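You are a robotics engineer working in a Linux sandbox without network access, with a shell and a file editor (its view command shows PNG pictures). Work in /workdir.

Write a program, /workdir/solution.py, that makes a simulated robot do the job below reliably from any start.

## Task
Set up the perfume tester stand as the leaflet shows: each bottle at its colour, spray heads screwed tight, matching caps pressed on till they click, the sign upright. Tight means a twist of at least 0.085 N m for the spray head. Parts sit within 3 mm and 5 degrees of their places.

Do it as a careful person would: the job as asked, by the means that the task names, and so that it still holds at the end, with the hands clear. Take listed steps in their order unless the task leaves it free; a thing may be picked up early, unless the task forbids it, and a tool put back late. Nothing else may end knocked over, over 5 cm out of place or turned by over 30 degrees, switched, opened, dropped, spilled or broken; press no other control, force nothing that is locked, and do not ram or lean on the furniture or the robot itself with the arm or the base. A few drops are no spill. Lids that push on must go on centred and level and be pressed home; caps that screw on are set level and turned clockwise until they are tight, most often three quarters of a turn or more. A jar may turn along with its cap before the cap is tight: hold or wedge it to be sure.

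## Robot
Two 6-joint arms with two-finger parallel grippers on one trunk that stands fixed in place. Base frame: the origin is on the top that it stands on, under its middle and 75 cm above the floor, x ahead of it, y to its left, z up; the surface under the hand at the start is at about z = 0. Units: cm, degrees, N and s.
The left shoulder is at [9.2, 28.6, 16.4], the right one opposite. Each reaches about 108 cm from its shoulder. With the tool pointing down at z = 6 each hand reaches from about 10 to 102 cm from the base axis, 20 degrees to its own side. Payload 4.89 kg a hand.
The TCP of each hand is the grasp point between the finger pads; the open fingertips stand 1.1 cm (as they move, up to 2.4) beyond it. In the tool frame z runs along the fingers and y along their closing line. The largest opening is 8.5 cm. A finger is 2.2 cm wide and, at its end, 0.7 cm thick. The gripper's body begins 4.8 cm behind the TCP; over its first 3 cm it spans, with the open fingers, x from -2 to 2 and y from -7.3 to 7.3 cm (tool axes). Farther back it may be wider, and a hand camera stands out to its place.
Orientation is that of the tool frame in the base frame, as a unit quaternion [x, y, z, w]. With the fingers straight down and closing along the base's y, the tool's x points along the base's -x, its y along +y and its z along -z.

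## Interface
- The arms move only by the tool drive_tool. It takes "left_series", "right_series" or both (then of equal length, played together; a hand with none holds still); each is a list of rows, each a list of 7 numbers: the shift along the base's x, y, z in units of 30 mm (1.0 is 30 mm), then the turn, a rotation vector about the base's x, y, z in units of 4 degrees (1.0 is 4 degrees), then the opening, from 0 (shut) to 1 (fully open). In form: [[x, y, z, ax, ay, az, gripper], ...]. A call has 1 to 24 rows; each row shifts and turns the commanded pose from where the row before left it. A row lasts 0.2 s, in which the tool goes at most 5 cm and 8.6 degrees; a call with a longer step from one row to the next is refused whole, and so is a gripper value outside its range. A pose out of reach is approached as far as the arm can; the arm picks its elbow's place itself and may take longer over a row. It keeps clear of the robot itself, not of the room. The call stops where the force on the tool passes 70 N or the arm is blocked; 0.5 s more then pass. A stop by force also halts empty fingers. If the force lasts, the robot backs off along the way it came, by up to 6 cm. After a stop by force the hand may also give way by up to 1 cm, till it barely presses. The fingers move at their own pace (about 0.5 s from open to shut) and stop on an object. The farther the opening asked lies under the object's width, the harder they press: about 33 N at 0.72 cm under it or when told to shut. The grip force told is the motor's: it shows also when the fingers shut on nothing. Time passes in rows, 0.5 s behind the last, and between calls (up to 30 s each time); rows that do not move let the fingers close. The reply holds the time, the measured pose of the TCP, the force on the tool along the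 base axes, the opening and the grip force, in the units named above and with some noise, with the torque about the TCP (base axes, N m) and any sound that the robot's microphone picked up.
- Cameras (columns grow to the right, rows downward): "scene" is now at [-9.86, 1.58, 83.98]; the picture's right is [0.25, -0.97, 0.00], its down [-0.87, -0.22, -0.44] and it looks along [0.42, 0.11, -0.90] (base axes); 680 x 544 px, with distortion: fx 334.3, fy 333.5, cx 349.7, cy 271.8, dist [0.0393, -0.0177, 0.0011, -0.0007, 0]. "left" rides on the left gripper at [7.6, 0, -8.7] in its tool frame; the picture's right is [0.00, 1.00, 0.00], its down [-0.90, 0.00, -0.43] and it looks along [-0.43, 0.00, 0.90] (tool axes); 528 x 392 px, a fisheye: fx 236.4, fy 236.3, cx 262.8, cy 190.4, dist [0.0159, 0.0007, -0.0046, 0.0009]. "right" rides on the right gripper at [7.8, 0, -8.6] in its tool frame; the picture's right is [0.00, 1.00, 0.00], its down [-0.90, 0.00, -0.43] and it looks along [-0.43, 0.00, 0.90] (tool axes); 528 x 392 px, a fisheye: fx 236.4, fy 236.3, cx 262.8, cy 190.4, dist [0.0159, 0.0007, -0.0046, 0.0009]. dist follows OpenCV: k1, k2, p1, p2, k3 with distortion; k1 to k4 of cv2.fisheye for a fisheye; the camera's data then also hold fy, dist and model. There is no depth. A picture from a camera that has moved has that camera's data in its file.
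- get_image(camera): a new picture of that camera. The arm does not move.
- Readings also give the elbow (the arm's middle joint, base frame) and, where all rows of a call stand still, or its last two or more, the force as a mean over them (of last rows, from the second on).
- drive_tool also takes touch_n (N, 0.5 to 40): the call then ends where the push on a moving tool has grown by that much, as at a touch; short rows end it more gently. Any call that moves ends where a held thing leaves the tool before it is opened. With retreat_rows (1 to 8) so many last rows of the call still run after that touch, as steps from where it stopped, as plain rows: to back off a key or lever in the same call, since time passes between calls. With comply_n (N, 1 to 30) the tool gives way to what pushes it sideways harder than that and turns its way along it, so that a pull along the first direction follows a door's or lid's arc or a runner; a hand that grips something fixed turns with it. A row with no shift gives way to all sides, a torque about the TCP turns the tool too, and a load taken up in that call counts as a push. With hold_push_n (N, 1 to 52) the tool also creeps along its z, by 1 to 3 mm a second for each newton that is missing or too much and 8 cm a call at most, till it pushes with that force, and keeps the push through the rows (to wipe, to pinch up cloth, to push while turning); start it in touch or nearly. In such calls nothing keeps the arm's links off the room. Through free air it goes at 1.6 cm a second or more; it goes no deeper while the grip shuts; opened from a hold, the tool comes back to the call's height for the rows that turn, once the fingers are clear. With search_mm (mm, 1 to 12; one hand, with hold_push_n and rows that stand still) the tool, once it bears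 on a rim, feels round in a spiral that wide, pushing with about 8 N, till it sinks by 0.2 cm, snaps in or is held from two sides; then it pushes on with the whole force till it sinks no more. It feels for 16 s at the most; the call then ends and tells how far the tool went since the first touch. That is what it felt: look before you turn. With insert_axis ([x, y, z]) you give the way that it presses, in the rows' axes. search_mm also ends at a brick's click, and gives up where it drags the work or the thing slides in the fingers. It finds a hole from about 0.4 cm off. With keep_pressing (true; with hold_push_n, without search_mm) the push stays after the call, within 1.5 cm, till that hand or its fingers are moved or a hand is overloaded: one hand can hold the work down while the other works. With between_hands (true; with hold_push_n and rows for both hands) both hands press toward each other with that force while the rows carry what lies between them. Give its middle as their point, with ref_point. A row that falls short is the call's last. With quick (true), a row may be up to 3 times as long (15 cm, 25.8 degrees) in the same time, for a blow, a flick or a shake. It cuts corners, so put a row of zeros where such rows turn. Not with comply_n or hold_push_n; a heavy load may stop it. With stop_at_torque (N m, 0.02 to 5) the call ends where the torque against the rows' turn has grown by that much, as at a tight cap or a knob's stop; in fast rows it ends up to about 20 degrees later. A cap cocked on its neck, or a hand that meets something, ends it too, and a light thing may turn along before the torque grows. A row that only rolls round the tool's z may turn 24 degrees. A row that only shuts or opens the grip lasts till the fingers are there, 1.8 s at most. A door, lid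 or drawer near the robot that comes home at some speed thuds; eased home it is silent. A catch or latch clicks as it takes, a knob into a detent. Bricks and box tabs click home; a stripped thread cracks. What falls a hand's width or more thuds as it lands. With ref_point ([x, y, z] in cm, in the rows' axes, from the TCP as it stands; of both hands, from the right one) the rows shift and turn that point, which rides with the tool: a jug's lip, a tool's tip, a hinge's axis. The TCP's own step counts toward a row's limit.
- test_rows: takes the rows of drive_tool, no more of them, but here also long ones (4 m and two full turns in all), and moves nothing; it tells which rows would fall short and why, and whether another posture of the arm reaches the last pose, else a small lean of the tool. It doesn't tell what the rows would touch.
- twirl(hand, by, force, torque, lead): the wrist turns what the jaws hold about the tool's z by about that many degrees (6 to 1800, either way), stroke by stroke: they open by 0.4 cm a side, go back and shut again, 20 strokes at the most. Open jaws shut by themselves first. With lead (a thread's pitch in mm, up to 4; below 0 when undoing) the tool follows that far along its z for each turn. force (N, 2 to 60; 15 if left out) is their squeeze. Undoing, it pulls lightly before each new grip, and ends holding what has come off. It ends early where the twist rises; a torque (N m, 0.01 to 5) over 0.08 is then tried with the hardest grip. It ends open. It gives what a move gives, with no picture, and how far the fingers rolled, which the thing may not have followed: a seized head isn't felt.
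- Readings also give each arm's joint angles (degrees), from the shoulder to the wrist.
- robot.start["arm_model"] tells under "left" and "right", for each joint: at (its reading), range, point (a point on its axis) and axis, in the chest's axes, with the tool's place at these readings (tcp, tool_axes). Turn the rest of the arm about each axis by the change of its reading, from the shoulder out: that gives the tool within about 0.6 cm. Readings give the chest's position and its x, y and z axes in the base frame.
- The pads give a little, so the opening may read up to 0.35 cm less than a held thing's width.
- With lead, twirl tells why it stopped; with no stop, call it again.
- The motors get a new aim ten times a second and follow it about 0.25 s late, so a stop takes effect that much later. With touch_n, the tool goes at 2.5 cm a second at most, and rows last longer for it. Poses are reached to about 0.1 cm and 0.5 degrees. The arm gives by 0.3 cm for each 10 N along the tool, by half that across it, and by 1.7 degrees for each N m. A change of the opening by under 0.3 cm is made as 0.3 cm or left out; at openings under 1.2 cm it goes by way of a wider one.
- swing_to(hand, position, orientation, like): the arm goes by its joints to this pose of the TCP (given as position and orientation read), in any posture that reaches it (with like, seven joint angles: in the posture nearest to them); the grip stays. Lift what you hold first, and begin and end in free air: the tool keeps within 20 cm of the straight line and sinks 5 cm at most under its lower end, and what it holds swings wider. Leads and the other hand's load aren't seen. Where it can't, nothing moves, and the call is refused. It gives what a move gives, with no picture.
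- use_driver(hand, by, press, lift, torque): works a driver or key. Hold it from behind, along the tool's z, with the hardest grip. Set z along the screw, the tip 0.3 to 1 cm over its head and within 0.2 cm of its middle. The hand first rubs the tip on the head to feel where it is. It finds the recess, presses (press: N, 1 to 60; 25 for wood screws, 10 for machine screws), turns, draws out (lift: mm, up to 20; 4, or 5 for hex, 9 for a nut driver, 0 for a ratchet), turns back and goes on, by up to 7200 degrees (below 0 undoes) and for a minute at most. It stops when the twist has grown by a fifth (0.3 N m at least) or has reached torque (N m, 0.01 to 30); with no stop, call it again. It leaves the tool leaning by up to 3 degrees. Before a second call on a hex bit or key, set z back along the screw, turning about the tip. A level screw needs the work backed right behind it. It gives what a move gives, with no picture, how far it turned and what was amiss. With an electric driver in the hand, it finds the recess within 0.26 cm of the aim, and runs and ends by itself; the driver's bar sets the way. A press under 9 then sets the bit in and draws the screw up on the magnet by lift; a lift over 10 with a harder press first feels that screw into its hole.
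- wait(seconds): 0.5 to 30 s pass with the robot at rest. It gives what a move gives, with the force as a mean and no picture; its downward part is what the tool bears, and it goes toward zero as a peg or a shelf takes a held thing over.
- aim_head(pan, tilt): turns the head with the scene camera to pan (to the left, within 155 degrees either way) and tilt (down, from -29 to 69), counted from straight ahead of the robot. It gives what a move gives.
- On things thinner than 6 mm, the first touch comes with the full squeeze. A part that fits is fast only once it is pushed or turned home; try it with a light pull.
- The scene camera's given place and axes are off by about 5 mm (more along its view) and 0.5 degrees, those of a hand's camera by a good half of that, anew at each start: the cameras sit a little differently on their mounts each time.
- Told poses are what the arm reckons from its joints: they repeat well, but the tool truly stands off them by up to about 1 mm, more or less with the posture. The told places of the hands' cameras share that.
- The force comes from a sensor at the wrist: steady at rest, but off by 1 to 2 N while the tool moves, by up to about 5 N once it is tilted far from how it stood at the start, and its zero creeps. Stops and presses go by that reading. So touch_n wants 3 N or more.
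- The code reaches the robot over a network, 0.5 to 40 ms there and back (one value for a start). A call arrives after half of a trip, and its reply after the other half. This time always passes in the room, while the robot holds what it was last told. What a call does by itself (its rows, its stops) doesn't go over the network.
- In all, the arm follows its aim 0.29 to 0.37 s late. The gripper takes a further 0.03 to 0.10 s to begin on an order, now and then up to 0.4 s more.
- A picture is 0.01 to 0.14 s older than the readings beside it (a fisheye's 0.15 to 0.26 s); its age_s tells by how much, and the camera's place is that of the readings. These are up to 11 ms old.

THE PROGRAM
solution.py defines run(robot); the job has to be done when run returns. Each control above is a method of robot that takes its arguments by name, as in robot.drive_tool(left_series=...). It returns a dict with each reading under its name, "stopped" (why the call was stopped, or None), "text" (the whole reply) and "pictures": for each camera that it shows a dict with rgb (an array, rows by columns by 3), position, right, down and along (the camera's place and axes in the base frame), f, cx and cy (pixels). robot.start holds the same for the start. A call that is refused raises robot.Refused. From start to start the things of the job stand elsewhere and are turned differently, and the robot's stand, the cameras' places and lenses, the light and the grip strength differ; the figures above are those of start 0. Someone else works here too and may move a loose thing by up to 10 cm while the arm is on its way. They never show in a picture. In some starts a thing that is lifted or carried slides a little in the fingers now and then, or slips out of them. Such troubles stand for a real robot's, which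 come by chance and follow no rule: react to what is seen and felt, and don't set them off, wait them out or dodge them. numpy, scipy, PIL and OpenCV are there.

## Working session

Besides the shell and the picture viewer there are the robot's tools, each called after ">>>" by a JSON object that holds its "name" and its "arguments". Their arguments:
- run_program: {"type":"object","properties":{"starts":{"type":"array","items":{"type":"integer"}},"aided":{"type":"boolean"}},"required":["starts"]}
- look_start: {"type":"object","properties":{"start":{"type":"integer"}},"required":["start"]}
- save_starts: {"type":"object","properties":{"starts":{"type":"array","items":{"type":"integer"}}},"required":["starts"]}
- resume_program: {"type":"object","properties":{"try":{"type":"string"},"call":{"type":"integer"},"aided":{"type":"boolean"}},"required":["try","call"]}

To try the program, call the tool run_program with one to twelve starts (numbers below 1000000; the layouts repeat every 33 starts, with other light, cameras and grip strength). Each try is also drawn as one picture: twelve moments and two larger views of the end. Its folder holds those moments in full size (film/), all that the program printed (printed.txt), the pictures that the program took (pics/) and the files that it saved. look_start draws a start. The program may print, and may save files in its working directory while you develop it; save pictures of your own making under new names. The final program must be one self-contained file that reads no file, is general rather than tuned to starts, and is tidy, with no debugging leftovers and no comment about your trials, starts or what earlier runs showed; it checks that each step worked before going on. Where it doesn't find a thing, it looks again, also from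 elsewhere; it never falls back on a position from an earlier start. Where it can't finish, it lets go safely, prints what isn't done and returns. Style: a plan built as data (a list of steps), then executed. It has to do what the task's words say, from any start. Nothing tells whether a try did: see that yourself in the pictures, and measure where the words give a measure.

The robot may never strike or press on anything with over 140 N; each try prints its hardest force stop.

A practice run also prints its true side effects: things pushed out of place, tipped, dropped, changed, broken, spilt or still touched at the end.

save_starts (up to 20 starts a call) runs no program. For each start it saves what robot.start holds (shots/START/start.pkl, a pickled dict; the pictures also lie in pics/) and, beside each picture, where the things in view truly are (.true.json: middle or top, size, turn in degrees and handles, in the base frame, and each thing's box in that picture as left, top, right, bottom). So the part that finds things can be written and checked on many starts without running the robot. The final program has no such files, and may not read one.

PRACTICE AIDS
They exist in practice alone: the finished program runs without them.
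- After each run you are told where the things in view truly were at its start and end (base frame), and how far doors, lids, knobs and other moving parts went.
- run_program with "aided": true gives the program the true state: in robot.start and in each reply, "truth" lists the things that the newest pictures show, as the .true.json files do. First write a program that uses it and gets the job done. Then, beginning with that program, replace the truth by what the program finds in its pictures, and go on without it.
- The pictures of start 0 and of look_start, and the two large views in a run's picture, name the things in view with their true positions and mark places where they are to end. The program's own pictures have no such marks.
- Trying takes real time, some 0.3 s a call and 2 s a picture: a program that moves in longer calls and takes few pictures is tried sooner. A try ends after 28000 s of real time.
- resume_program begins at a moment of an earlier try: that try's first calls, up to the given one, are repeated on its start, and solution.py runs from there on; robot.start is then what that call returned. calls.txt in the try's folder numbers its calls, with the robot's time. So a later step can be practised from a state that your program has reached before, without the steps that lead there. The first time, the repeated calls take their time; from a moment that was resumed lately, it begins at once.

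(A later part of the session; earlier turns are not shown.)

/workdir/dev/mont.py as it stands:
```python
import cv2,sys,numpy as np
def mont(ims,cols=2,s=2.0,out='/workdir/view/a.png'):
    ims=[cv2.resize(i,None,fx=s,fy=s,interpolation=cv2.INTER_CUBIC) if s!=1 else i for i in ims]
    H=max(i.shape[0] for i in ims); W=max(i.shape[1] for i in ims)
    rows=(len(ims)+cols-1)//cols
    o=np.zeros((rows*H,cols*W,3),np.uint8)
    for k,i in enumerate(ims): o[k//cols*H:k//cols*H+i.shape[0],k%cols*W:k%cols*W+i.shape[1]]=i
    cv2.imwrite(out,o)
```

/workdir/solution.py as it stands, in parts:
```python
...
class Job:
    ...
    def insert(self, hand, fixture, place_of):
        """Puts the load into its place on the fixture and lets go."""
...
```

>>> {"name": "run_program", "arguments": {"starts": [5016,5019,5022,5025,5027,5029,5031,5034,5037,5040,5044,5046]}}

```text
start 5016: the program ran to its end; ended at 885 s after 331 calls; force stops 0; side effects: none; picture: runs/049_start5016/film.png
truly, at the start (base frame, cm): tester stand middle [27.5, -17.6, 1.8], turned -179.0 degrees; pink rose tester middle [28.0, 20.4, 4.6], turned -90.0 degrees; yellow lemon tester middle [28.0, 34.8, 4.6], turned -90.0 degrees; blue ocean tester middle [28.0, 13.2, 4.6], turned -90.0 degrees; green mint tester middle [28.0, 27.6, 4.6], turned -90.0 degrees; scent sign middle [40.5, 31.0, 8.3], turned -90.0 degrees; spray head middle [32.5, 44.0, 1.2], turned -168.0 degrees; pink tester cap middle [22.9, 26.6, 2.7], turned 102.0 degrees; spray head middle [34.8, 27.6, 5.0], turned -90.0 degrees; yellow tester cap middle [20.0, 10.7, 2.7], turned 35.0 degrees; spray head middle [34.8, 20.4, 5.0], turned -90.0 degrees; blue tester cap middle [21.3, 34.8, 2.7], turned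 -90.0 degrees; spray head middle [38.5, 14.1, 2.0], turned -6.0 degrees; green tester cap middle [22.6, 21.1, 2.7], turned 126.0 degrees; tester stand leaflet middle [55.6, 15.4, 13.3], turned -87.0 degrees; perfume bottle trigger middle [66.2, -13.8, 2.9], turned to -0.0 degrees (shut 0.0, open 16.0)
truly, at the end (base frame, cm): tester stand middle [27.5, -17.7, 1.8], turned -179.0 degrees; pink rose tester middle [37.1, -16.3, 5.0], turned -179.0 degrees; yellow lemon tester middle [30.7, -16.4, 5.0], turned -88.0 degrees; blue ocean tester middle [24.3, -16.5, 5.0], turned -88.0 degrees; green mint tester middle [17.8, -16.6, 5.0], turned -89.0 degrees; scent sign middle [27.5, -21.9, 9.1], turned -179.0 degrees; pink tester cap middle [37.1, -16.3, 9.3], turned 113.0 degrees; yellow tester cap middle [30.7, -16.4, 9.3], turned 12.0 degrees; blue tester cap middle [24.3, -16.5, 9.3], turned 47.0 degrees; green tester cap middle [17.8, -16.6, 9.3], turned 94.0 degrees; tester stand leaflet middle [55.6, 15.4, 13.3], turned -87.0 degrees; folded sweatshirt middle [87.4, 28.6, 13.8], turned -101.0 degrees
truly, parts that move: perfume bottle trigger turns from 0 (shut) to 16 (open) degrees: -0 at the start, -0 to -0 on the way, -0 at the end
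The tester stand is set up.

start 5019: the program ran to its end; ended at 959 s after 364 calls; force stops 0; side effects: none; picture: runs/049_start5019/film.png
truly, at the start (base frame, cm): tester stand middle [29.3, -9.6, 1.8], turned -55.0 degrees; pink rose tester middle [28.0, 20.4, 4.6], turned -90.0 degrees; yellow lemon tester middle [28.0, 34.8, 4.6], turned -90.0 degrees; blue ocean tester middle [28.0, 13.2, 4.6], turned -90.0 degrees; green mint tester middle [30.0, 28.8, 4.6], turned 28.0 degrees; scent sign middle [40.5, 31.0, 8.3], turned -90.0 degrees; spray head middle [34.5, 41.2, 1.1], turned -37.0 degrees; pink tester cap middle [21.3, 27.6, 2.7], turned -90.0 degrees; spray head middle [34.8, 27.6, 5.0], turned -90.0 degrees; yellow tester cap middle [21.3, 13.2, 2.7], turned -90.0 degrees; spray head middle [37.7, 18.3, 2.0], turned 169.0 degrees; blue tester cap middle [25.3, 40.1, 1.9], turned -107.0 degrees; spray head middle [38.2, 13.5, 2.0], turned 169.0 degrees; green tester cap middle [20.2, 21.8, 2.7], turned 162.0 degrees; tester stand leaflet middle [56.0, 15.0, 13.3], turned -90.0 degrees; perfume bottle trigger middle [66.2, -13.8, 2.9], turned to -0.0 degrees (shut 0.0, open 16.0)
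truly, at the end (base frame, cm): tester stand middle [29.3, -9.6, 1.8], turned -55.0 degrees; pink rose tester middle [22.9, -2.4, 5.0], turned -144.0 degrees; yellow lemon tester middle [26.5, -7.6, 5.0], turned -54.0 degrees; blue ocean tester middle [30.2, -12.9, 5.0], turned -144.0 degrees; green mint tester middle [33.9, -18.1, 5.0], turned -55.0 degrees; scent sign middle [32.9, -7.1, 9.1], turned -55.0 degrees; pink tester cap middle [22.9, -2.4, 9.3], turned -98.0 degrees; yellow tester cap middle [26.5, -7.6, 9.3], turned -110.0 degrees; blue tester cap middle [30.2, -12.9, 9.3], turned -158.0 degrees; green tester cap middle [33.9, -18.1, 9.3], turned 124.0 degrees; tester stand leaflet middle [56.0, 15.0, 13.3], turned -90.0 degrees; folded sweatshirt middle [87.4, 28.6, 13.8], turned -101.0 degrees
truly, parts that move: perfume bottle trigger turns from 0 (shut) to 16 (open) degrees: -0 at the start, -0 to -0 on the way, -0 at the end
The tester stand is set up.

start 5022: the program ran to its end; ended at 980 s after 362 calls; force stops 0; side effects: none; picture: runs/049_start5022/film.png
truly, at the start (base frame, cm): tester stand middle [32.4, -9.9, 1.8], turned 90.0 degrees; pink rose tester middle [26.3, 22.3, 4.6], turned -10.0 degrees; yellow lemon tester middle [29.0, 33.6, 4.6], turned 149.0 degrees; blue ocean tester middle [28.0, 13.2, 4.6], turned -90.0 degrees; green mint tester middle [28.0, 27.6, 4.6], turned -90.0 degrees; scent sign middle [40.5, 31.0, 8.3], turned -90.0 degrees; spray head middle [34.4, 43.1, 1.2], turned 149.0 degrees; pink tester cap middle [21.3, 27.6, 2.7], turned -90.0 degrees; spray head middle [34.8, 27.6, 5.0], turned -90.0 degrees; yellow tester cap middle [21.3, 10.5, 2.7], turned -27.0 degrees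; spray head middle [34.8, 20.4, 5.0], turned -90.0 degrees; blue tester cap middle [24.7, 40.4, 2.3], turned -10.0 degrees; spray head middle [39.3, 18.6, 2.0], turned -35.0 degrees; green tester cap middle [21.3, 20.4, 2.7], turned -90.0 degrees; tester stand leaflet middle [55.3, 17.6, 13.3], turned -91.0 degrees; tester parts board middle [30.5, 24.0, 2.9], turned -90.0 degrees
truly, at the end (base frame, cm): tester stand middle [32.4, -9.9, 1.8], turned 90.0 degrees; pink rose tester middle [33.5, -19.5, 5.0], turned 0.0 degrees; yellow lemon tester middle [33.5, -13.1, 5.0], turned 0.0 degrees; blue ocean tester middle [33.6, -6.8, 5.0], turned 180.0 degrees; green mint tester middle [33.6, -0.4, 5.0], turned 180.0 degrees; scent sign middle [28.1, -9.9, 9.1], turned 90.0 degrees; pink tester cap middle [33.5, -19.5, 9.3], turned -140.0 degrees; yellow tester cap middle [33.5, -13.1, 9.3], turned -32.0 degrees; blue tester cap middle [33.6, -6.8, 9.3], turned -92.0 degrees; green tester cap middle [33.6, -0.4, 9.3], turned -118.0 degrees; tester stand leaflet middle [55.3, 17.6, 13.3], turned -91.0 degrees
truly, parts that move: perfume bottle trigger turns from 0 (shut) to 16 (open) degrees: -0 at the start, -0 to -0 on the way, -0 at the end
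seat the blue cap: the blue cap isn't where it was
The tester stand is set up.

start 5025: the program ran to its end; ended at 1160 s after 446 calls; force stops 0; side effects: none; picture: runs/049_start5025/film.png
truly, at the start (base frame, cm): tester stand middle [28.5, -13.3, 1.8], turned -163.0 degrees; pink rose tester middle [28.0, 20.4, 4.6], turned -90.0 degrees; yellow lemon tester middle [27.2, 33.3, 4.6], turned -173.0 degrees; blue ocean tester middle [29.1, 13.9, 4.6], turned -47.0 degrees; green mint tester middle [28.0, 27.6, 4.6], turned -90.0 degrees; scent sign middle [40.5, 31.0, 8.3], turned -90.0 degrees; spray head middle [37.8, 35.9, 2.0], turned -2.0 degrees; pink tester cap middle [21.6, 26.1, 2.7], turned 72.0 degrees; spray head middle [38.5, 25.4, 2.0], turned -175.0 degrees; yellow tester cap middle [18.9, 11.7, 2.7], turned -62.0 degrees; spray head middle [34.8, 20.4, 5.0], turned -90.0 degrees; blue tester cap middle [21.3, 34.8, 2.7], turned -90.0 degrees; spray head middle [34.9, 7.9, 1.2], turned 72.0 degrees; green tester cap middle [21.3, 20.4, 2.7], turned -90.0 degrees; perfume bottle trigger middle [66.2, -13.8, 2.9], turned to -0.0 degrees (shut 0.0, open 16.0); perfume spray bottle middle [62.9, -20.7, 2.9], turned 173.0 degrees
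truly, at the end (base frame, cm): tester stand middle [28.5, -13.3, 1.8], turned -163.0 degrees; pink rose tester middle [37.3, -9.4, 5.0], turned -72.0 degrees; yellow lemon tester middle [31.2, -11.3, 5.0], turned -72.0 degrees; blue ocean tester middle [25.1, -13.2, 5.0], turned -73.0 degrees; green mint tester middle [19.0, -15.0, 5.0], turned -162.0 degrees; scent sign middle [29.8, -17.7, 9.1], turned -163.0 degrees; pink tester cap middle [37.3, -9.4, 9.3], turned 82.0 degrees; yellow tester cap middle [31.2, -11.3, 9.3], turned -75.0 degrees; blue tester cap middle [25.1, -13.2, 9.3], turned 57.0 degrees; green tester cap middle [19.0, -15.0, 9.3], turned -116.0 degrees; tester stand leaflet middle [55.2, 20.7, 13.3], turned -90.0 degrees; folded sweatshirt middle [87.4, 28.6, 13.8], turned -101.0 degrees
truly, parts that move: perfume bottle trigger turns from 0 (shut) to 16 (open) degrees: -0 at the start, -0 to -0 on the way, -0 at the end
The tester stand is set up.

start 5027: the program ran to its end; ended at 1138 s after 406 calls; force stops 0; side effects: none; picture: runs/049_start5027/film.png
truly, at the start (base frame, cm): tester stand middle [29.8, -13.9, 1.8], turned 5.0 degrees; pink rose tester middle [28.0, 20.4, 4.6], turned -90.0 degrees; yellow lemon tester middle [28.0, 34.8, 4.6], turned -90.0 degrees; blue ocean tester middle [27.8, 7.7, 3.8], turned -90.0 degrees; green mint tester middle [28.0, 27.6, 4.6], turned -90.0 degrees; scent sign middle [40.5, 31.0, 8.3], turned -90.0 degrees; spray head middle [34.8, 34.8, 5.0], turned -90.0 degrees; pink tester cap middle [21.3, 27.6, 2.7], turned -90.0 degrees; spray head middle [37.5, 28.0, 2.0], turned -175.0 degrees; yellow tester cap middle [21.3, 13.2, 2.7], turned -90.0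 degrees; spray head middle [37.6, 20.9, 2.0], turned 158.0 degrees; blue tester cap middle [21.3, 34.8, 2.7], turned -90.0 degrees; spray head middle [37.6, 6.4, 1.1], turned -144.0 degrees; green tester cap middle [21.3, 20.4, 2.7], turned -90.0 degrees; tester stand leaflet middle [55.9, 18.9, 13.3], turned -90.0 degrees; perfume bottle trigger middle [66.2, -13.8, 2.9], turned to -0.0 degrees (shut 0.0, open 16.0)
truly, at the end (base frame, cm): tester stand middle [29.8, -13.9, 1.8], turned 5.0 degrees; pink rose tester middle [20.3, -15.8, 5.0], turned -175.0 degrees; yellow lemon tester middle [26.7, -15.3, 5.0], turned -85.0 degrees; blue ocean tester middle [33.1, -14.8, 5.0], turned -84.0 degrees; green mint tester middle [39.5, -14.3, 5.0], turned -85.0 degrees; scent sign middle [29.5, -9.4, 9.1], turned 5.0 degrees; pink tester cap middle [20.3, -15.8, 9.3], turned -138.0 degrees; yellow tester cap middle [26.7, -15.3, 9.3], turned -103.0 degrees; blue tester cap middle [33.1, -14.8, 9.3], turned 62.0 degrees; green tester cap middle [39.5, -14.3, 9.3], turned -107.0 degrees; tester stand leaflet middle [55.9, 18.9, 13.3], turned -90.0 degrees; folded sweatshirt middle [87.4, 28.6, 13.8], turned -101.0 degrees
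truly, parts that move: perfume bottle trigger turns from 0 (shut) to 16 (open) degrees: -0 at the start, -0 to -0 on the way, -0 at the end
seat the yellow spray head: the spray head isn't where it was
The tester stand is set up.

start 5029: the program ran to its end; ended at 1073 s after 426 calls; force stops 0; side effects: none; picture: runs/049_start5029/film.png
truly, at the start (base frame, cm): tester stand middle [27.6, -13.9, 1.8], turned 22.0 degrees; pink rose tester middle [28.0, 20.4, 4.6], turned -90.0 degrees; yellow lemon tester middle [31.5, 44.3, 1.8], turned -104.0 degrees; blue ocean tester middle [28.0, 13.2, 4.6], turned -90.0 degrees; green mint tester middle [27.3, 30.2, 4.6], turned -115.0 degrees; scent sign middle [40.5, 31.0, 8.3], turned -90.0 degrees; spray head middle [35.0, 39.3, 1.2], turned 110.0 degrees; pink tester cap middle [21.3, 27.6, 2.7], turned -90.0 degrees; spray head middle [34.8, 27.6, 5.0], turned -90.0 degrees; yellow tester cap middle [21.3, 13.2, 2.7], turned -90.0 degrees; spray head middle [34.8, 20.4, 5.0], turned -90.0 degrees; blue tester cap middle [24.0, 42.0, 1.6], turned 166.0 degrees; spray head middle [31.8, 16.0, 2.0], turned 6.0 degrees; green tester cap middle [18.7, 20.4, 2.7], turned 165.0 degrees; tester stand leaflet middle [56.0, 15.8, 13.3], turned -89.0 degrees; perfume bottle trigger middle [66.2, -13.8, 2.9], turned to -0.0 degrees (shut 0.0, open 16.0)
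truly, at the end (base frame, cm): tester stand middle [27.6, -13.9, 1.8], turned 22.0 degrees; pink rose tester middle [19.1, -18.7, 5.0], turned -158.0 degrees; yellow lemon tester middle [25.1, -16.3, 5.0], turned -158.0 degrees; blue ocean tester middle [30.9, -13.8, 5.0], turned -157.0 degrees; green mint tester middle [36.9, -11.3, 5.0], turned -66.0 degrees; scent sign middle [26.0, -10.0, 9.1], turned 22.0 degrees; pink tester cap middle [19.1, -18.7, 9.3], turned -130.0 degrees; yellow tester cap middle [25.1, -16.3, 9.3], turned -104.0 degrees; blue tester cap middle [30.9, -13.8, 9.3], turned -34.0 degrees; green tester cap middle [36.9, -11.3, 9.3], turned 135.0 degrees; tester stand leaflet middle [56.0, 15.8, 13.3], turned -89.0 degrees; folded sweatshirt middle [87.4, 28.6, 13.8], turned -101.0 degrees
truly, parts that move: perfume bottle trigger turns from 0 (shut) to 16 (open) degrees: -0 at the start, -0 to -0 on the way, -0 at the end
seat the pink cap: the pink cap isn't where it was
The tester stand is set up.

start 5031: the program ran to its end; ended at 1057 s after 408 calls; force stops 0; side effects: none; picture: runs/049_start5031/film.png
truly, at the start (base frame, cm): tester stand middle [25.6, -11.2, 1.8], turned -100.0 degrees; pink rose tester middle [27.3, 20.1, 4.6], turned -90.0 degrees; yellow lemon tester middle [27.3, 34.5, 4.6], turned -90.0 degrees; blue ocean tester middle [26.1, 12.5, 4.6], turned 122.0 degrees; green mint tester middle [27.3, 27.3, 4.6], turned -90.0 degrees; scent sign middle [39.8, 30.7, 8.3], turned -90.0 degrees; spray head middle [38.2, 41.2, 1.0], turned -17.0 degrees; pink tester cap middle [20.6, 27.3, 2.7], turned -90.0 degrees; spray head middle [34.1, 27.3, 5.0], turned -90.0 degrees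; yellow tester cap middle [20.6, 12.9, 2.7], turned -90.0 degrees; spray head middle [37.0, 19.8, 2.0], turned 5.0 degrees; blue tester cap middle [20.6, 34.5, 2.7], turned -90.0 degrees; spray head middle [32.1, 8.5, 2.0], turned -158.0 degrees; green tester cap middle [20.6, 20.1, 2.7], turned -90.0 degrees; tester stand leaflet middle [55.9, 18.5, 13.3], turned -88.0 degrees; perfume bottle trigger middle [66.2, -13.8, 2.9], turned to -0.0 degrees (shut 0.0, open 16.0)
truly, at the end (base frame, cm): tester stand middle [25.6, -11.2, 1.8], turned -100.0 degrees; pink rose tester middle [26.1, -1.6, 5.0], turned -99.0 degrees; yellow lemon tester middle [25.0, -7.9, 5.0], turned 171.0 degrees; blue ocean tester middle [23.9, -14.2, 5.0], turned 81.0 degrees; green mint tester middle [22.8, -20.5, 5.0], turned 171.0 degrees; scent sign middle [29.8, -12.0, 9.1], turned -100.0 degrees; pink tester cap middle [26.1, -1.6, 9.3], turned -138.0 degrees; yellow tester cap middle [25.0, -7.9, 9.3], turned -103.0 degrees; blue tester cap middle [23.9, -14.2, 9.3], turned 122.0 degrees; green tester cap middle [22.8, -20.5, 9.3], turned -132.0 degrees; tester stand leaflet middle [55.9, 18.5, 13.3], turned -88.0 degrees; folded sweatshirt middle [87.4, 28.6, 13.8], turned -101.0 degrees
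truly, parts that move: perfume bottle trigger turns from 0 (shut) to 16 (open) degrees: -0 at the start, -0 to -0 on the way, -0 at the end
The tester stand is set up.

start 5034: the program ran to its end; ended at 1178 s after 467 calls; force stops 0; side effects: none; picture: runs/049_start5034/film.png
truly, at the start (base frame, cm): tester stand middle [30.0, -14.1, 1.8], turned 19.0 degrees; pink rose tester middle [27.7, 19.1, 4.6], turned -9.0 degrees; yellow lemon tester middle [27.3, 38.2, 4.6], turned 100.0 degrees; blue ocean tester middle [27.8, 4.3, 1.8], turned -118.0 degrees; green mint tester middle [28.0, 27.6, 4.6], turned -90.0 degrees; scent sign middle [40.5, 31.0, 8.3], turned -90.0 degrees; spray head middle [37.7, 32.6, 2.0], turned 0.0 degrees; pink tester cap middle [21.3, 27.6, 2.7], turned -90.0 degrees; spray head middle [34.8, 27.6, 5.0], turned -90.0 degrees; yellow tester cap middle [20.9, 10.9, 2.7], turned -39.0 degrees; spray head middle [37.4, 20.4, 2.0], turned -1.0 degrees; blue tester cap middle [21.3, 34.8, 2.7], turned -90.0 degrees; spray head middle [38.3, 7.3, 1.1], turned -121.0 degrees; green tester cap middle [21.3, 20.4, 2.7], turned -90.0 degrees; perfume bottle trigger middle [66.2, -13.8, 2.9], turned to -0.0 degrees (shut 0.0, open 16.0); perfume spray bottle middle [62.9, -20.7, 2.9], turned 173.0 degrees
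truly, at the end (base frame, cm): tester stand middle [30.0, -14.1, 1.8], turned 19.0 degrees; pink rose tester middle [21.4, -18.4, 5.0], turned -70.0 degrees; yellow lemon tester middle [27.4, -16.3, 5.0], turned 20.0 degrees; blue ocean tester middle [33.5, -14.2, 5.0], turned 20.0 degrees; green mint tester middle [39.5, -12.0, 5.0], turned -70.0 degrees; scent sign middle [28.6, -10.1, 9.1], turned 19.0 degrees; pink tester cap middle [21.4, -18.4, 9.3], turned -141.0 degrees; yellow tester cap middle [27.4, -16.3, 9.3], turned -42.0 degrees; blue tester cap middle [33.5, -14.2, 9.3], turned -160.0 degrees; green tester cap middle [39.5, -12.0, 9.3], turned -109.0 degrees; tester stand leaflet middle [56.0, 15.0, 13.3], turned -90.0 degrees; folded sweatshirt middle [87.4, 28.6, 13.8], turned -101.0 degrees
truly, parts that move: perfume bottle trigger turns from 0 (shut) to 16 (open) degrees: -0 at the start, -0 to -0 on the way, -0 at the end
seat the blue cap: the blue cap slipped out of the fingers
seat the blue cap: the blue cap isn't where it was
The tester stand is set up.

start 5037: the program ran to its end; ended at 1435 s after 583 calls; force stops 0; side effects: none; picture: runs/049_start5037/film.png
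truly, at the start (base frame, cm): tester stand middle [29.5, -11.6, 1.8], turned -93.0 degrees; pink rose tester middle [28.0, 20.4, 4.6], turned -90.0 degrees; yellow lemon tester middle [28.0, 34.8, 4.6], turned -90.0 degrees; blue ocean tester middle [28.0, 13.2, 4.6], turned -90.0 degrees; green mint tester middle [28.0, 27.6, 4.6], turned -90.0 degrees; scent sign middle [40.5, 31.0, 8.3], turned -90.0 degrees; spray head middle [30.3, 43.3, 1.2], turned -66.0 degrees; pink tester cap middle [21.3, 27.6, 2.7], turned -90.0 degrees; spray head middle [38.1, 30.6, 2.0], turned -15.0 degrees; yellow tester cap middle [21.3, 13.2, 2.7], turned -90.0 degrees; spray head middle [31.8, 18.2, 2.0], turned 11.0 degrees; blue tester cap middle [22.3, 33.9, 2.7], turned -2.0 degrees; spray head middle [38.8, 14.0, 2.0], turned 139.0 degrees; green tester cap middle [22.9, 18.5, 2.7], turned -104.0 degrees; perfume bottle trigger middle [66.2, -13.8, 2.9], turned to -0.0 degrees (shut 0.0, open 16.0); perfume spray bottle middle [62.9, -20.7, 2.9], turned 173.0 degrees
truly, at the end (base frame, cm): tester stand middle [29.5, -11.6, 1.8], turned -93.0 degrees; pink rose tester middle [28.8, -2.0, 5.0], turned -92.0 degrees; yellow lemon tester middle [28.5, -8.4, 5.0], turned 178.0 degrees; blue ocean tester middle [28.1, -14.8, 5.0], turned 177.0 degrees; green mint tester middle [27.8, -21.2, 5.0], turned 87.0 degrees; scent sign middle [33.8, -11.8, 9.1], turned -93.0 degrees; pink tester cap middle [28.8, -2.0, 9.3], turned 148.0 degrees; yellow tester cap middle [28.5, -8.4, 9.3], turned -81.0 degrees; blue tester cap middle [28.1, -14.8, 9.3], turned -83.0 degrees; green tester cap middle [27.8, -21.2, 9.3], turned -134.0 degrees; tester stand leaflet middle [56.2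, 17.8, 13.3], turned -91.0 degrees; folded sweatshirt middle [87.4, 28.6, 13.8], turned -101.0 degrees
truly, parts that move: perfume bottle trigger turns from 0 (shut) to 16 (open) degrees: -0 at the start, -0 to -0 on the way, -0 at the end
seat the green bottle: the green bottle slipped out of the fingers
seat the green bottle: the green bottle isn't where it was
seat the pink spray head: the stand isn't where it was
The tester stand is set up.

start 5040: the program ran to its end; ended at 1086 s after 412 calls; force stops 0; side effects: none; picture: runs/049_start5040/film.png
truly, at the start (base frame, cm): tester stand middle [24.8, -11.4, 1.8], turned 155.0 degrees; pink rose tester middle [25.0, 21.2, 4.6], turned 114.0 degrees; yellow lemon tester middle [28.0, 34.8, 4.6], turned -90.0 degrees; blue ocean tester middle [28.0, 13.2, 4.6], turned -90.0 degrees; green mint tester middle [28.0, 27.6, 4.6], turned -90.0 degrees; scent sign middle [40.5, 31.0, 8.3], turned -90.0 degrees; spray head middle [34.8, 34.8, 5.0], turned -90.0 degrees; pink tester cap middle [21.3, 27.6, 2.7], turned -90.0 degrees; spray head middle [34.8, 27.6, 5.0], turned -90.0 degrees; yellow tester cap middle [19.0, 6.0, 1.6], turned 174.0 degrees; spray head middle [38.9, 17.5, 2.0], turned 176.0 degrees; spray head middle [36.1, 6.1, 1.2], turned 130.0 degrees; green tester cap middle [18.7, 18.4, 2.7], turned -39.0 degrees; perfume bottle trigger middle [66.2, -13.8, 2.9], turned to -0.0 degrees (shut 0.0, open 16.0); perfume spray bottle middle [62.9, -20.7, 2.9], turned 173.0 degrees; tester stand leaflet middle [54.8, 16.8, 13.3], turned -88.0 degrees
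truly, at the end (base frame, cm): tester stand middle [24.8, -11.4, 1.8], turned 155.0 degrees; pink rose tester middle [34.0, -14.4, 5.0], turned 66.0 degrees; yellow lemon tester middle [28.2, -11.7, 5.0], turned -115.0 degrees; blue ocean tester middle [22.4, -9.0, 5.0], turned -115.0 degrees; green mint tester middle [16.6, -6.3, 5.0], turned -114.0 degrees; scent sign middle [22.9, -15.5, 9.1], turned 155.0 degrees; pink tester cap middle [34.0, -14.4, 9.3], turned -140.0 degrees; yellow tester cap middle [28.2, -11.7, 9.3], turned 4.0 degrees; blue tester cap middle [22.4, -9.0, 9.3], turned -90.0 degrees; green tester cap middle [16.6, -6.3, 9.3], turned -69.0 degrees; tester stand leaflet middle [54.8, 16.8, 13.3], turned -88.0 degrees; folded sweatshirt middle [87.4, 28.6, 13.8], turned -101.0 degrees
truly, parts that move: perfume bottle trigger turns from 0 (shut) to 16 (open) degrees: -0 at the start, -0 to -0 on the way, -0 at the end
seat the yellow bottle: the yellow bottle slipped out of the fingers
The tester stand is set up.

start 5044: the program ran to its end; ended at 1121 s after 443 calls; force stops 0; side effects: none; picture: runs/049_start5044/film.png
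truly, at the start (base frame, cm): tester stand middle [30.0, -7.8, 1.8], turned 61.0 degrees; pink rose tester middle [28.0, 20.4, 4.6], turned -90.0 degrees; yellow lemon tester middle [30.1, 41.2, 4.1], turned -116.0 degrees; blue ocean tester middle [29.9, 11.2, 4.6], turned -28.0 degrees; green mint tester middle [27.2, 33.2, 4.6], turned -134.0 degrees; scent sign middle [40.5, 31.0, 8.3], turned -90.0 degrees; spray head middle [38.1, 42.7, 1.2], turned 37.0 degrees; pink tester cap middle [21.3, 27.6, 2.7], turned -90.0 degrees; spray head middle [34.8, 27.6, 5.0], turned -90.0 degrees; yellow tester cap middle [22.4, 15.1, 2.7], turned 23.0 degrees; spray head middle [31.7, 22.2, 2.0], turned 10.0 degrees; blue tester cap middle [21.7, 42.5, 1.6], turned 177.0 degrees; spray head middle [36.9, 10.2, 1.2], turned -2.0 degrees; green tester cap middle [21.3, 20.4, 2.7], turned -90.0 degrees; tester stand leaflet middle [55.6, 14.9, 13.3], turned -88.0 degrees; perfume bottle trigger middle [66.2, -13.8, 2.9], turned to -0.0 degrees (shut 0.0, open 16.0)
truly, at the end (base frame, cm): tester stand middle [30.0, -7.8, 1.8], turned 61.0 degrees; pink rose tester middle [26.5, -16.8, 5.0], turned -118.0 degrees; yellow lemon tester middle [29.5, -11.2, 5.0], turned 62.0 degrees; blue ocean tester middle [32.6, -5.6, 5.0], turned -28.0 degrees; green mint tester middle [35.7, 0.0, 5.0], turned 153.0 degrees; scent sign middle [26.0, -5.7, 9.1], turned 61.0 degrees; pink tester cap middle [26.5, -16.8, 9.3], turned -148.0 degrees; yellow tester cap middle [29.5, -11.2, 9.3], turned 10.0 degrees; blue tester cap middle [32.6, -5.6, 9.3], turned 92.0 degrees; green tester cap middle [35.7, 0.0, 9.3], turned -116.0 degrees; tester stand leaflet middle [55.6, 14.9,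 13.3], turned -88.0 degrees; folded sweatshirt middle [87.4, 28.6, 13.8], turned -101.0 degrees
truly, parts that move: perfume bottle trigger turns from 0 (shut) to 16 (open) degrees: -0 at the start, -0 to -0 on the way, -0 at the end
seat the green cap: the green cap isn't where it was
The tester stand is set up.

start 5046: the program ran to its end; ended at 1247 s after 459 calls; force stops 0; side effects: none; picture: runs/049_start5046/film.png
truly, at the start (base frame, cm): tester stand middle [30.2, -6.9, 1.8], turned -100.0 degrees; pink rose tester middle [27.7, 18.9, 4.6], turned 62.0 degrees; yellow lemon tester middle [28.6, 33.3, 4.6], turned -140.0 degrees; blue ocean tester middle [28.0, 13.2, 4.6], turned -90.0 degrees; green mint tester middle [27.7, 25.8, 4.6], turned -92.0 degrees; scent sign middle [40.6, 31.0, 8.3], turned -90.0 degrees; spray head middle [30.5, 42.1, 1.2], turned -65.0 degrees; pink tester cap middle [21.3, 27.6, 2.7], turned -90.0 degrees; spray head middle [34.8, 27.6, 5.0], turned -90.0 degrees; yellow tester cap middle [19.1, 13.9, 2.7], turned 147.0 degrees; spray head middle [34.8, 20.4, 5.0], turned -90.0 degrees; blue tester cap middle [22.4, 34.0, 2.7], turned 111.0 degrees; spray head middle [38.3, 15.7, 2.0], turned -10.0 degrees; green tester cap middle [19.5, 22.3, 2.7], turned 142.0 degrees; tester stand leaflet middle [55.3, 18.5, 13.3], turned -93.0 degrees; perfume bottle trigger middle [66.2, -13.8, 2.9], turned to -0.0 degrees (shut 0.0, open 16.0)
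truly, at the end (base frame, cm): tester stand middle [30.2, -6.9, 1.8], turned -100.0 degrees; pink rose tester middle [30.7, 2.8, 5.0], turned -10.0 degrees; yellow lemon tester middle [29.5, -3.6, 5.0], turned 80.0 degrees; blue ocean tester middle [28.4, -9.8, 5.0], turned 170.0 degrees; green mint tester middle [27.3, -16.1, 5.0], turned 171.0 degrees; scent sign middle [34.7, -7.6, 9.1], turned -100.0 degrees; pink tester cap middle [30.7, 2.8, 9.3], turned -55.0 degrees; yellow tester cap middle [29.5, -3.6, 9.3], turned 152.0 degrees; blue tester cap middle [28.4, -9.8, 9.3], turned 88.0 degrees; green tester cap middle [27.3, -16.1, 9.3], turned 105.0 degrees; tester stand leaflet middle [55.3, 18.5, 13.3], turned -93.0 degrees; folded sweatshirt middle [87.4, 28.6, 13.8], turned -101.0 degrees
truly, parts that move: perfume bottle trigger turns from 0 (shut) to 16 (open) degrees: -0 at the start, -0 to -0 on the way, -0 at the end
tighten the green spray head: the spray head hasn't gone onto its thread
The tester stand is set up.
```

```bash
cd /workdir && cmp solution.py dev/final_v5.py && cmp solution.py runs/049_start5046/solution.py && echo "solution.py is the tried one" && cat > dev/check049.py <<'E'
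import numpy as np
R = {
5016:((27.5,-17.7,-179),[(37.1,-16.3,-179),(30.7,-16.4,-88),(24.3,-16.5,-88),(17.8,-16.6,-89)],(27.5,-21.9)),
5019:((29.3,-9.6,-55),[(22.9,-2.4,-144),(26.5,-7.6,-54),(30.2,-12.9,-144),(33.9,-18.1,-55)],(32.9,-7.1)),
5022:((32.4,-9.9,90),[(33.5,-19.5,0),(33.5,-13.1,0),(33.6,-6.8,180),(33.6,-0.4,180)],(28.1,-9.9)),
5025:((28.5,-13.3,-163),[(37.3,-9.4,-72),(31.2,-11.3,-72),(25.1,-13.2,-73),(19.0,-15.0,-162)],(29.8,-17.7)),
5027:((29.8,-13.9,5),[(20.3,-15.8,-175),(26.7,-15.3,-85),(33.1,-14.8,-84),(39.5,-14.3,-85)],(29.5,-9.4)),
5029:((27.6,-13.9,22),[(19.1,-18.7,-158),(25.1,-16.3,-158),(30.9,-13.8,-157),(36.9,-11.3,-66)],(26.0,-10.0)),
5031:((25.6,-11.2,-100),[(26.1,-1.6,-99),(25.0,-7.9,171),(23.9,-14.2,81),(22.8,-20.5,171)],(29.8,-12.0)),
5034:((30.0,-14.1,19),[(21.4,-18.4,-70),(27.4,-16.3,20),(33.5,-14.2,20),(39.5,-12.0,-70)],(28.6,-10.1)),
5037:((29.5,-11.6,-93),[(28.8,-2.0,-92),(28.5,-8.4,178),(28.1,-14.8,177),(27.8,-21.2,87)],(33.8,-11.8)),
5040:((24.8,-11.4,155),[(34.0,-14.4,66),(28.2,-11.7,-115),(22.4,-9.0,-115),(16.6,-6.3,-114)],(22.9,-15.5)),
5044:((30.0,-7.8,61),[(26.5,-16.8,-118),(29.5,-11.2,62),(32.6,-5.6,-28),(35.7,0.0,153)],(26.0,-5.7)),
5046:((30.2,-6.9,-100),[(30.7,2.8,-10),(29.5,-3.6,80),(28.4,-9.8,170),(27.3,-16.1,171)],(34.7,-7.6)),
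}
for s,(st,bs,sg) in R.items():
    a=np.radians(st[2]); Rm=np.array([[np.cos(a),-np.sin(a)],[np.sin(a),np.cos(a)]])
    loc=lambda p:Rm.T@(np.array(p[:2])-st[:2])
    e=[np.linalg.norm(loc(b)-((i-1.5)*6.4,-1.2))*10 for i,b in enumerate(bs)]
    t=[(b[2]-st[2]+45)%90-45 for b in bs]
    print(s,np.round(e,1),t,'sign %.1f'%(np.linalg.norm(loc(sg)-(0,4.4))*10))
E
python dev/check049.py; cat > /tmp/m.py <<'E'
import sys,glob,cv2
sys.path.insert(0,'dev')
from mont import mont
ims=[]
for s in (5016,5019,5022,5025,5027,5029,5031,5034,5037,5040,5044,5046):
    f=sorted(glob.glob(f'runs/049_start{s}/pics/*_left.png'))[-4]
    i=cv2.imread(f)[20:280,130:400].copy()
    cv2.putText(i,str(s),(4,14),0,0.5,(0,0,255),1)
    ims.append(i)
mont(ims,cols=4,s=1.5)
E
python /tmp/m.py; for s in 5034 5037 5040 5046; do echo == $s; ls runs/049_start$s/pics/*_left.png | xargs -n1 basename | cut -d_ -f1 | tr '\n' ' '; echo; done; grep twirl runs/049_start5046/calls.txt | tr '\n' ';'
```

```text
solution.py is the tried one
5016 [0.4 0.5 0.6 1.1] [0, 1, 1, 0] sign 2.1
5019 [0.9 0.7 0.5 0.9] [1, 1, 1, 0] sign 0.2
5022 [1. 1. 1. 1.] [0, 0, 0, 0] sign 1.0
5025 [0.6 0.8 1.1 0.5] [1, 1, 0, 1] sign 1.9
5027 [1.4 0.8 0.2 0.5] [0, 0, 1, 0] sign 1.4
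5029 [1.  0.9 1.2 1.3] [0, 0, 1, 2] sign 1.9
5031 [0.6 0.7 0.7 0.7] [1, 1, 1, 1] sign 1.4
5034 [1.  0.4 0.8 1.1] [1, 1, 1, 1] sign 1.6
5037 [0.5 0.7 0.8 0.8] [1, 1, 0, 0] sign 1.0
5040 [0.3 0.4 0.4 0.5] [1, 0, 0, 1] sign 1.2
5044 [1.1 0.2 0.2 0.2] [1, 1, 1, 2] sign 1.6
5046 [0.4 1.  0.8 0.7] [0, 0, 0, 1] sign 1.8
== 5034
000 009 014 019 024 028 031 035 039 042 044 047 056 064 074 081 090 098 107 114 122 129 137 145 156 166 174 183 191 202 213 221 228 237 249 254 258 267 276 283 290 301 308 314 324 331 337 348 357 359 361 363 365 367 369 371 379 386 389 391 393 395 397 399 401 403 411 417 426 433 440 450 458 473 482 491 501 505 507 509 511 513 515 517 
== 5037
000 008 013 018 023 026 030 033 037 040 042 045 054 062 072 079 088 096 103 105 107 109 111 114 116 119 127 134 146 156 160 162 164 166 168 171 173 175 184 192 200 208 216 224 234 237 239 241 244 246 248 250 253 262 264 266 268 270 272 275 278 286 293 304 312 321 331 338 349 357 367 376 385 396 402 404 416 424 437 444 454 463 471 479 486 495 502 509 515 524 532 538 547 554 563 570 577 585 594 601 615 624 627 629 631 634 636 638 640 
== 5040
000 009 014 019 024 027 031 034 038 041 043 046 055 063 070 073 075 077 080 082 084 087 095 102 110 118 126 133 141 149 160 168 175 187 195 202 211 219 232 237 240 248 256 263 265 272 283 290 296 306 313 321 331 338 346 354 360 370 378 388 395 401 411 420 434 443 447 449 451 453 455 457 459 
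== 5046
000 007 012 017 022 026 029 033 037 040 042 045 054 063 073 081 089 096 105 112 120 128 139 147 154 166 174 182 189 197 208 215 223 232 240 248 265 267 269 271 273 275 277 279 287 289 292 294 296 298 300 302 309 316 327 334 340 347 355 361 370 377 386 391 398 404 413 420 432 447 456 465 474 483 493 496 498 500 502 504 506 508 
108 248.8 s twirl;109 284.7 s twirl;131 349.9 s twirl;132 385.1 s twirl;168 491.6 s twirl;169 526.2 s twirl;214 674.8 s twirl;215 702.9 s twirl;216 730.6 s twirl;217 758.6 s twirl;218 767.3 s twirl;278 886.0 s twirl;279 921.8 s twirl;
```

View /workdir/view/a.png

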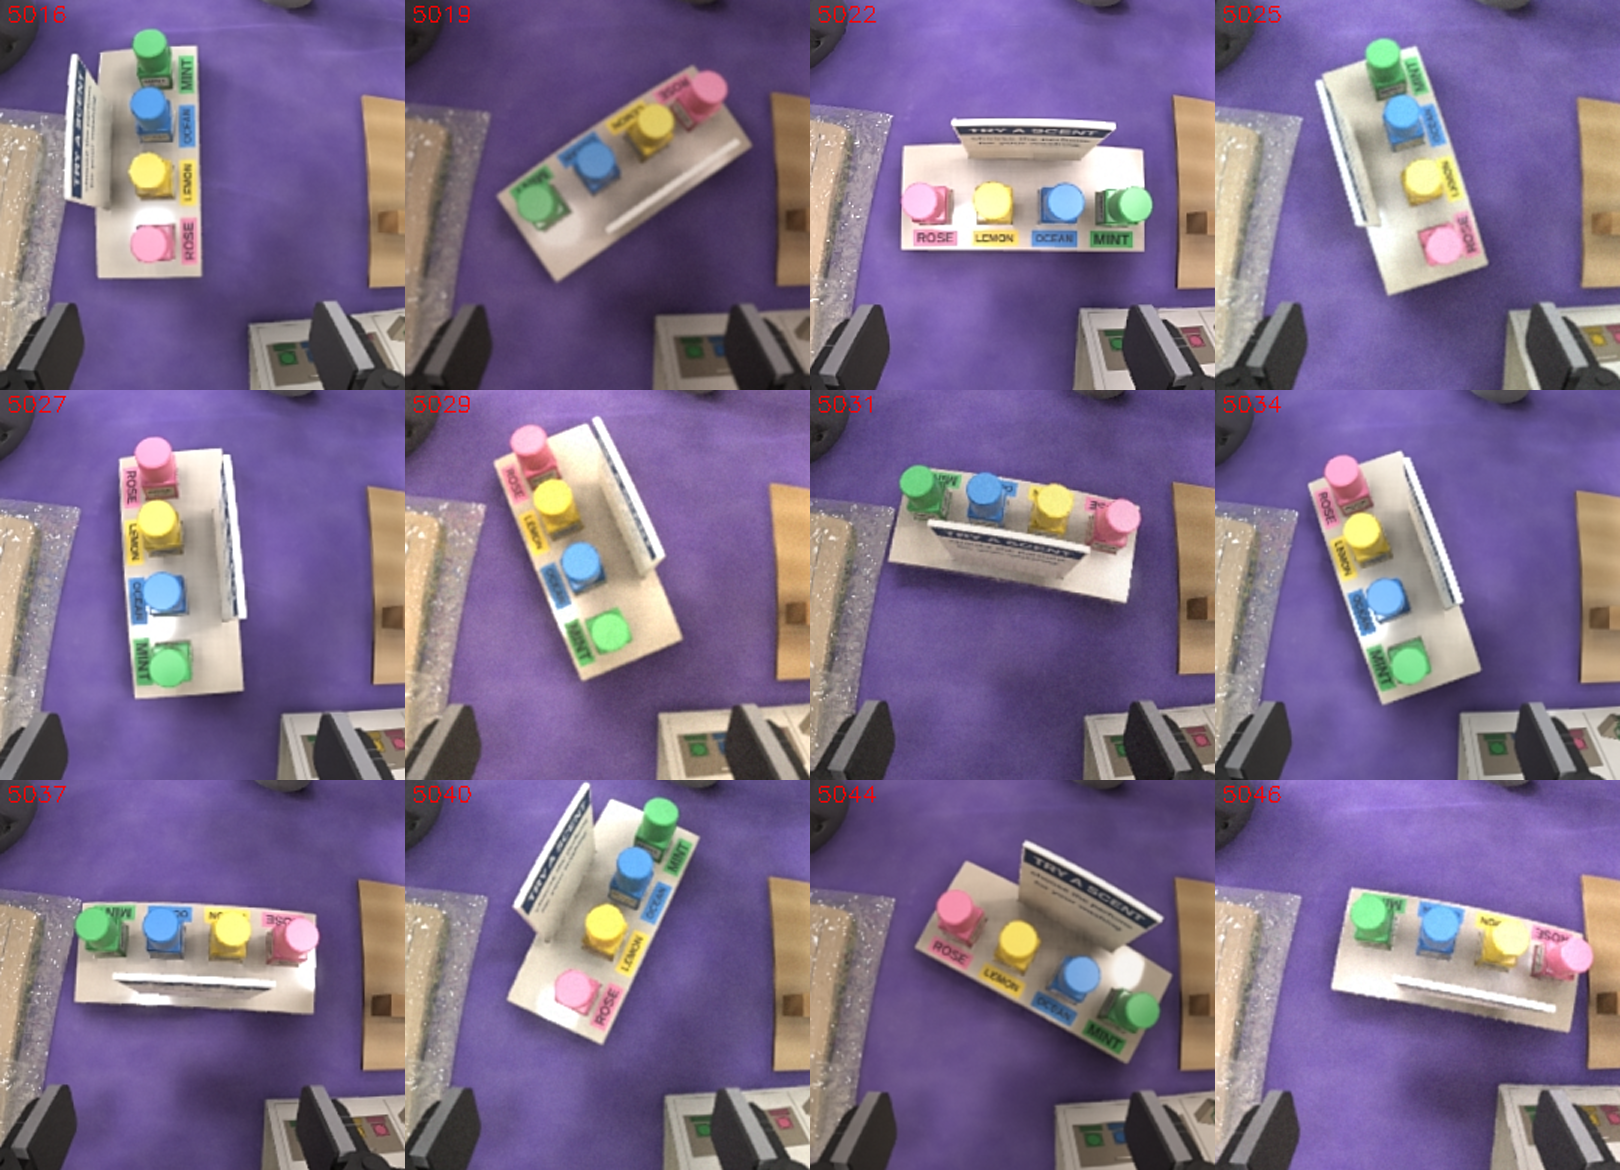

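```bash
cd /workdir && cat > /tmp/m.py <<'E'
import sys,glob,cv2
sys.path.insert(0,'dev')
from mont import mont
ims=[]
for s,n in ((5034,348),(5034,357),(5034,411),(5037,96),(5037,105),(5037,127),(5037,156),(5037,162),(5037,234),(5040,63),(5040,70),(5040,95)):
    i=cv2.imread(f'runs/049_start{s}/pics/{n:03d}_left.png')
    cv2.putText(i,f'{s} {n}',(4,14),0,0.5,(0,0,255),1)
    ims.append(i)
mont(ims,cols=3,s=1)
E
python /tmp/m.py
```

```text
(no output)
```

View /workdir/view/a.png

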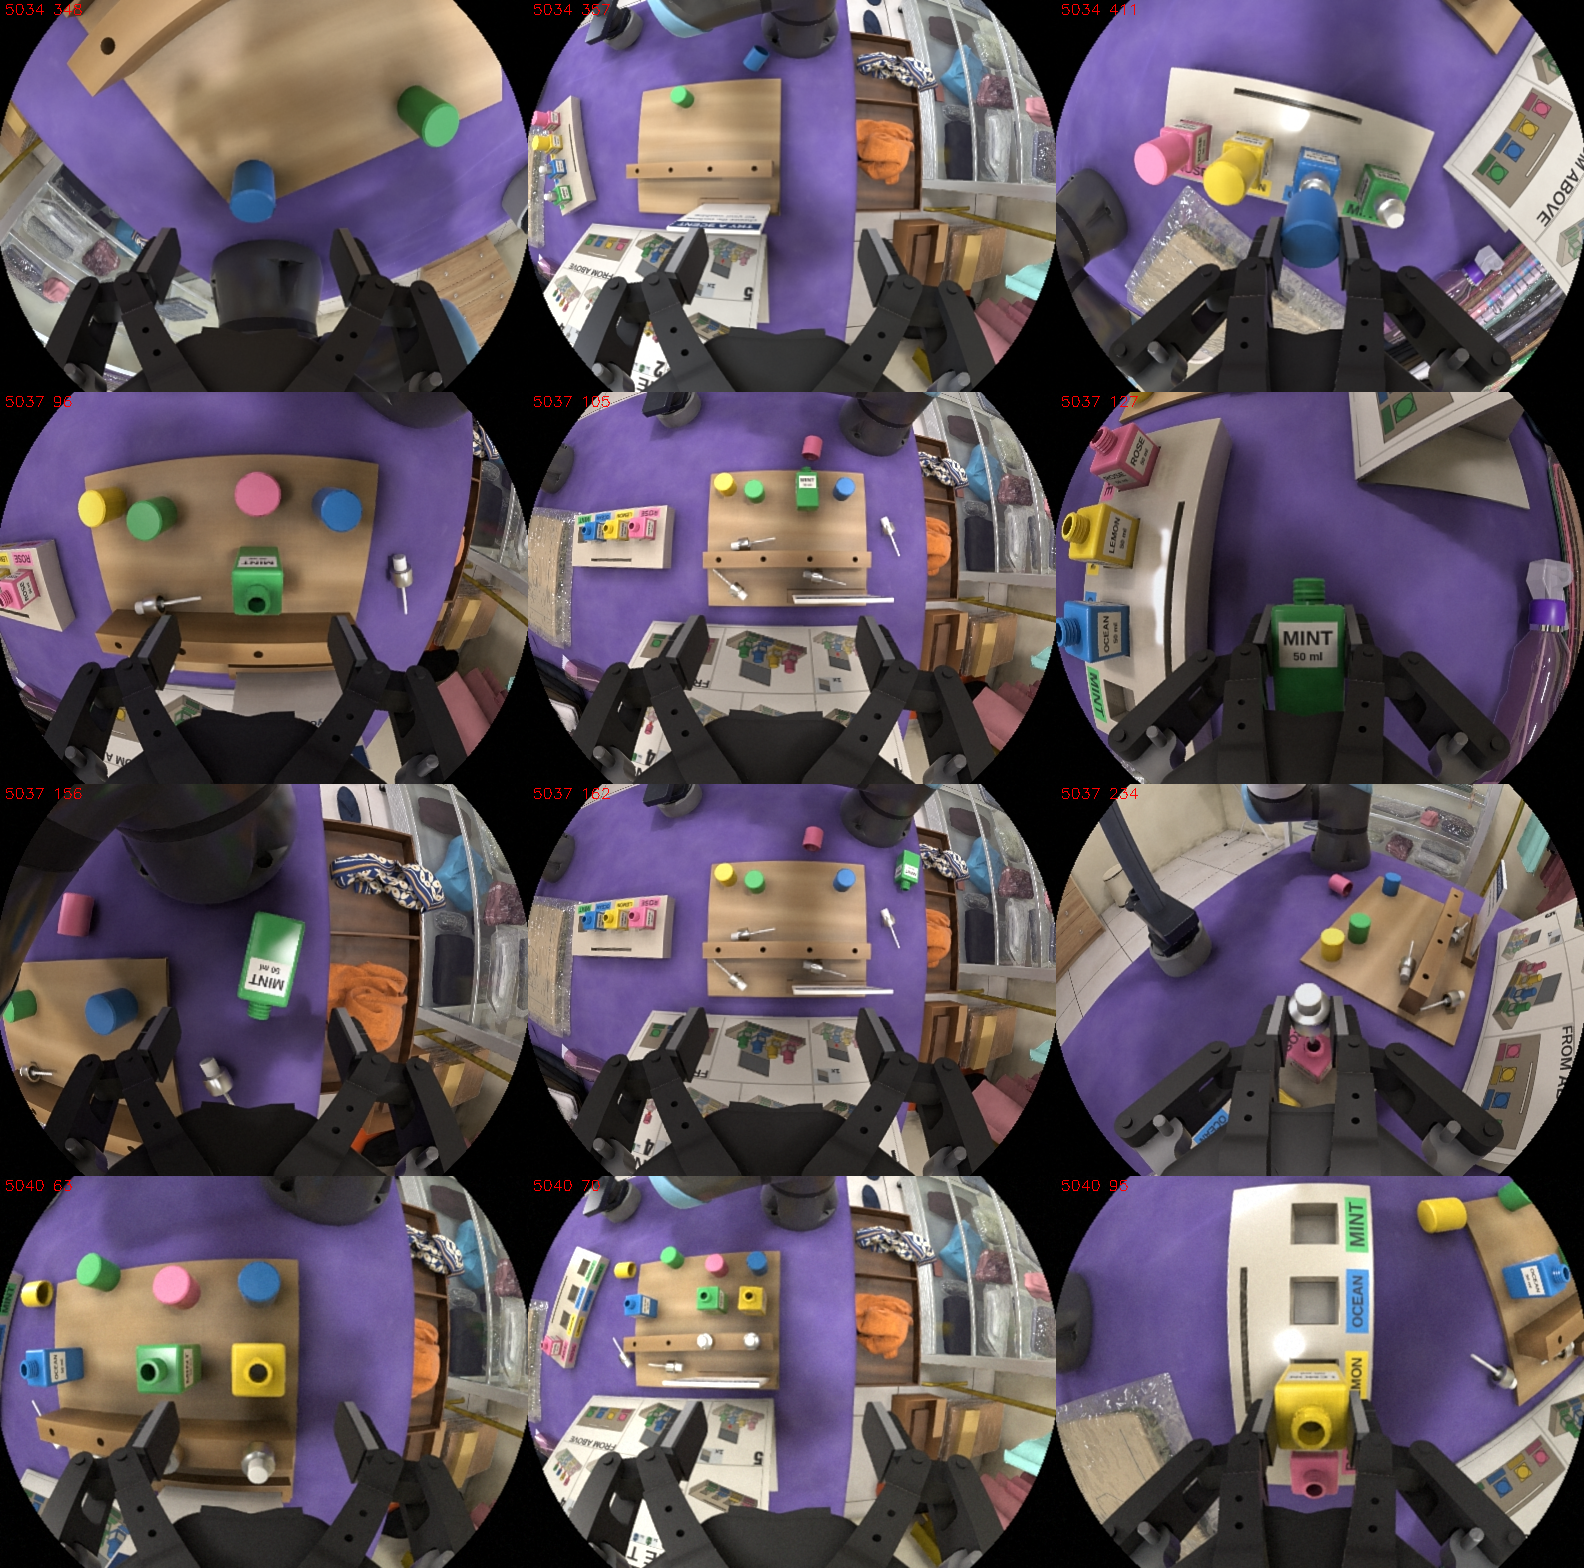

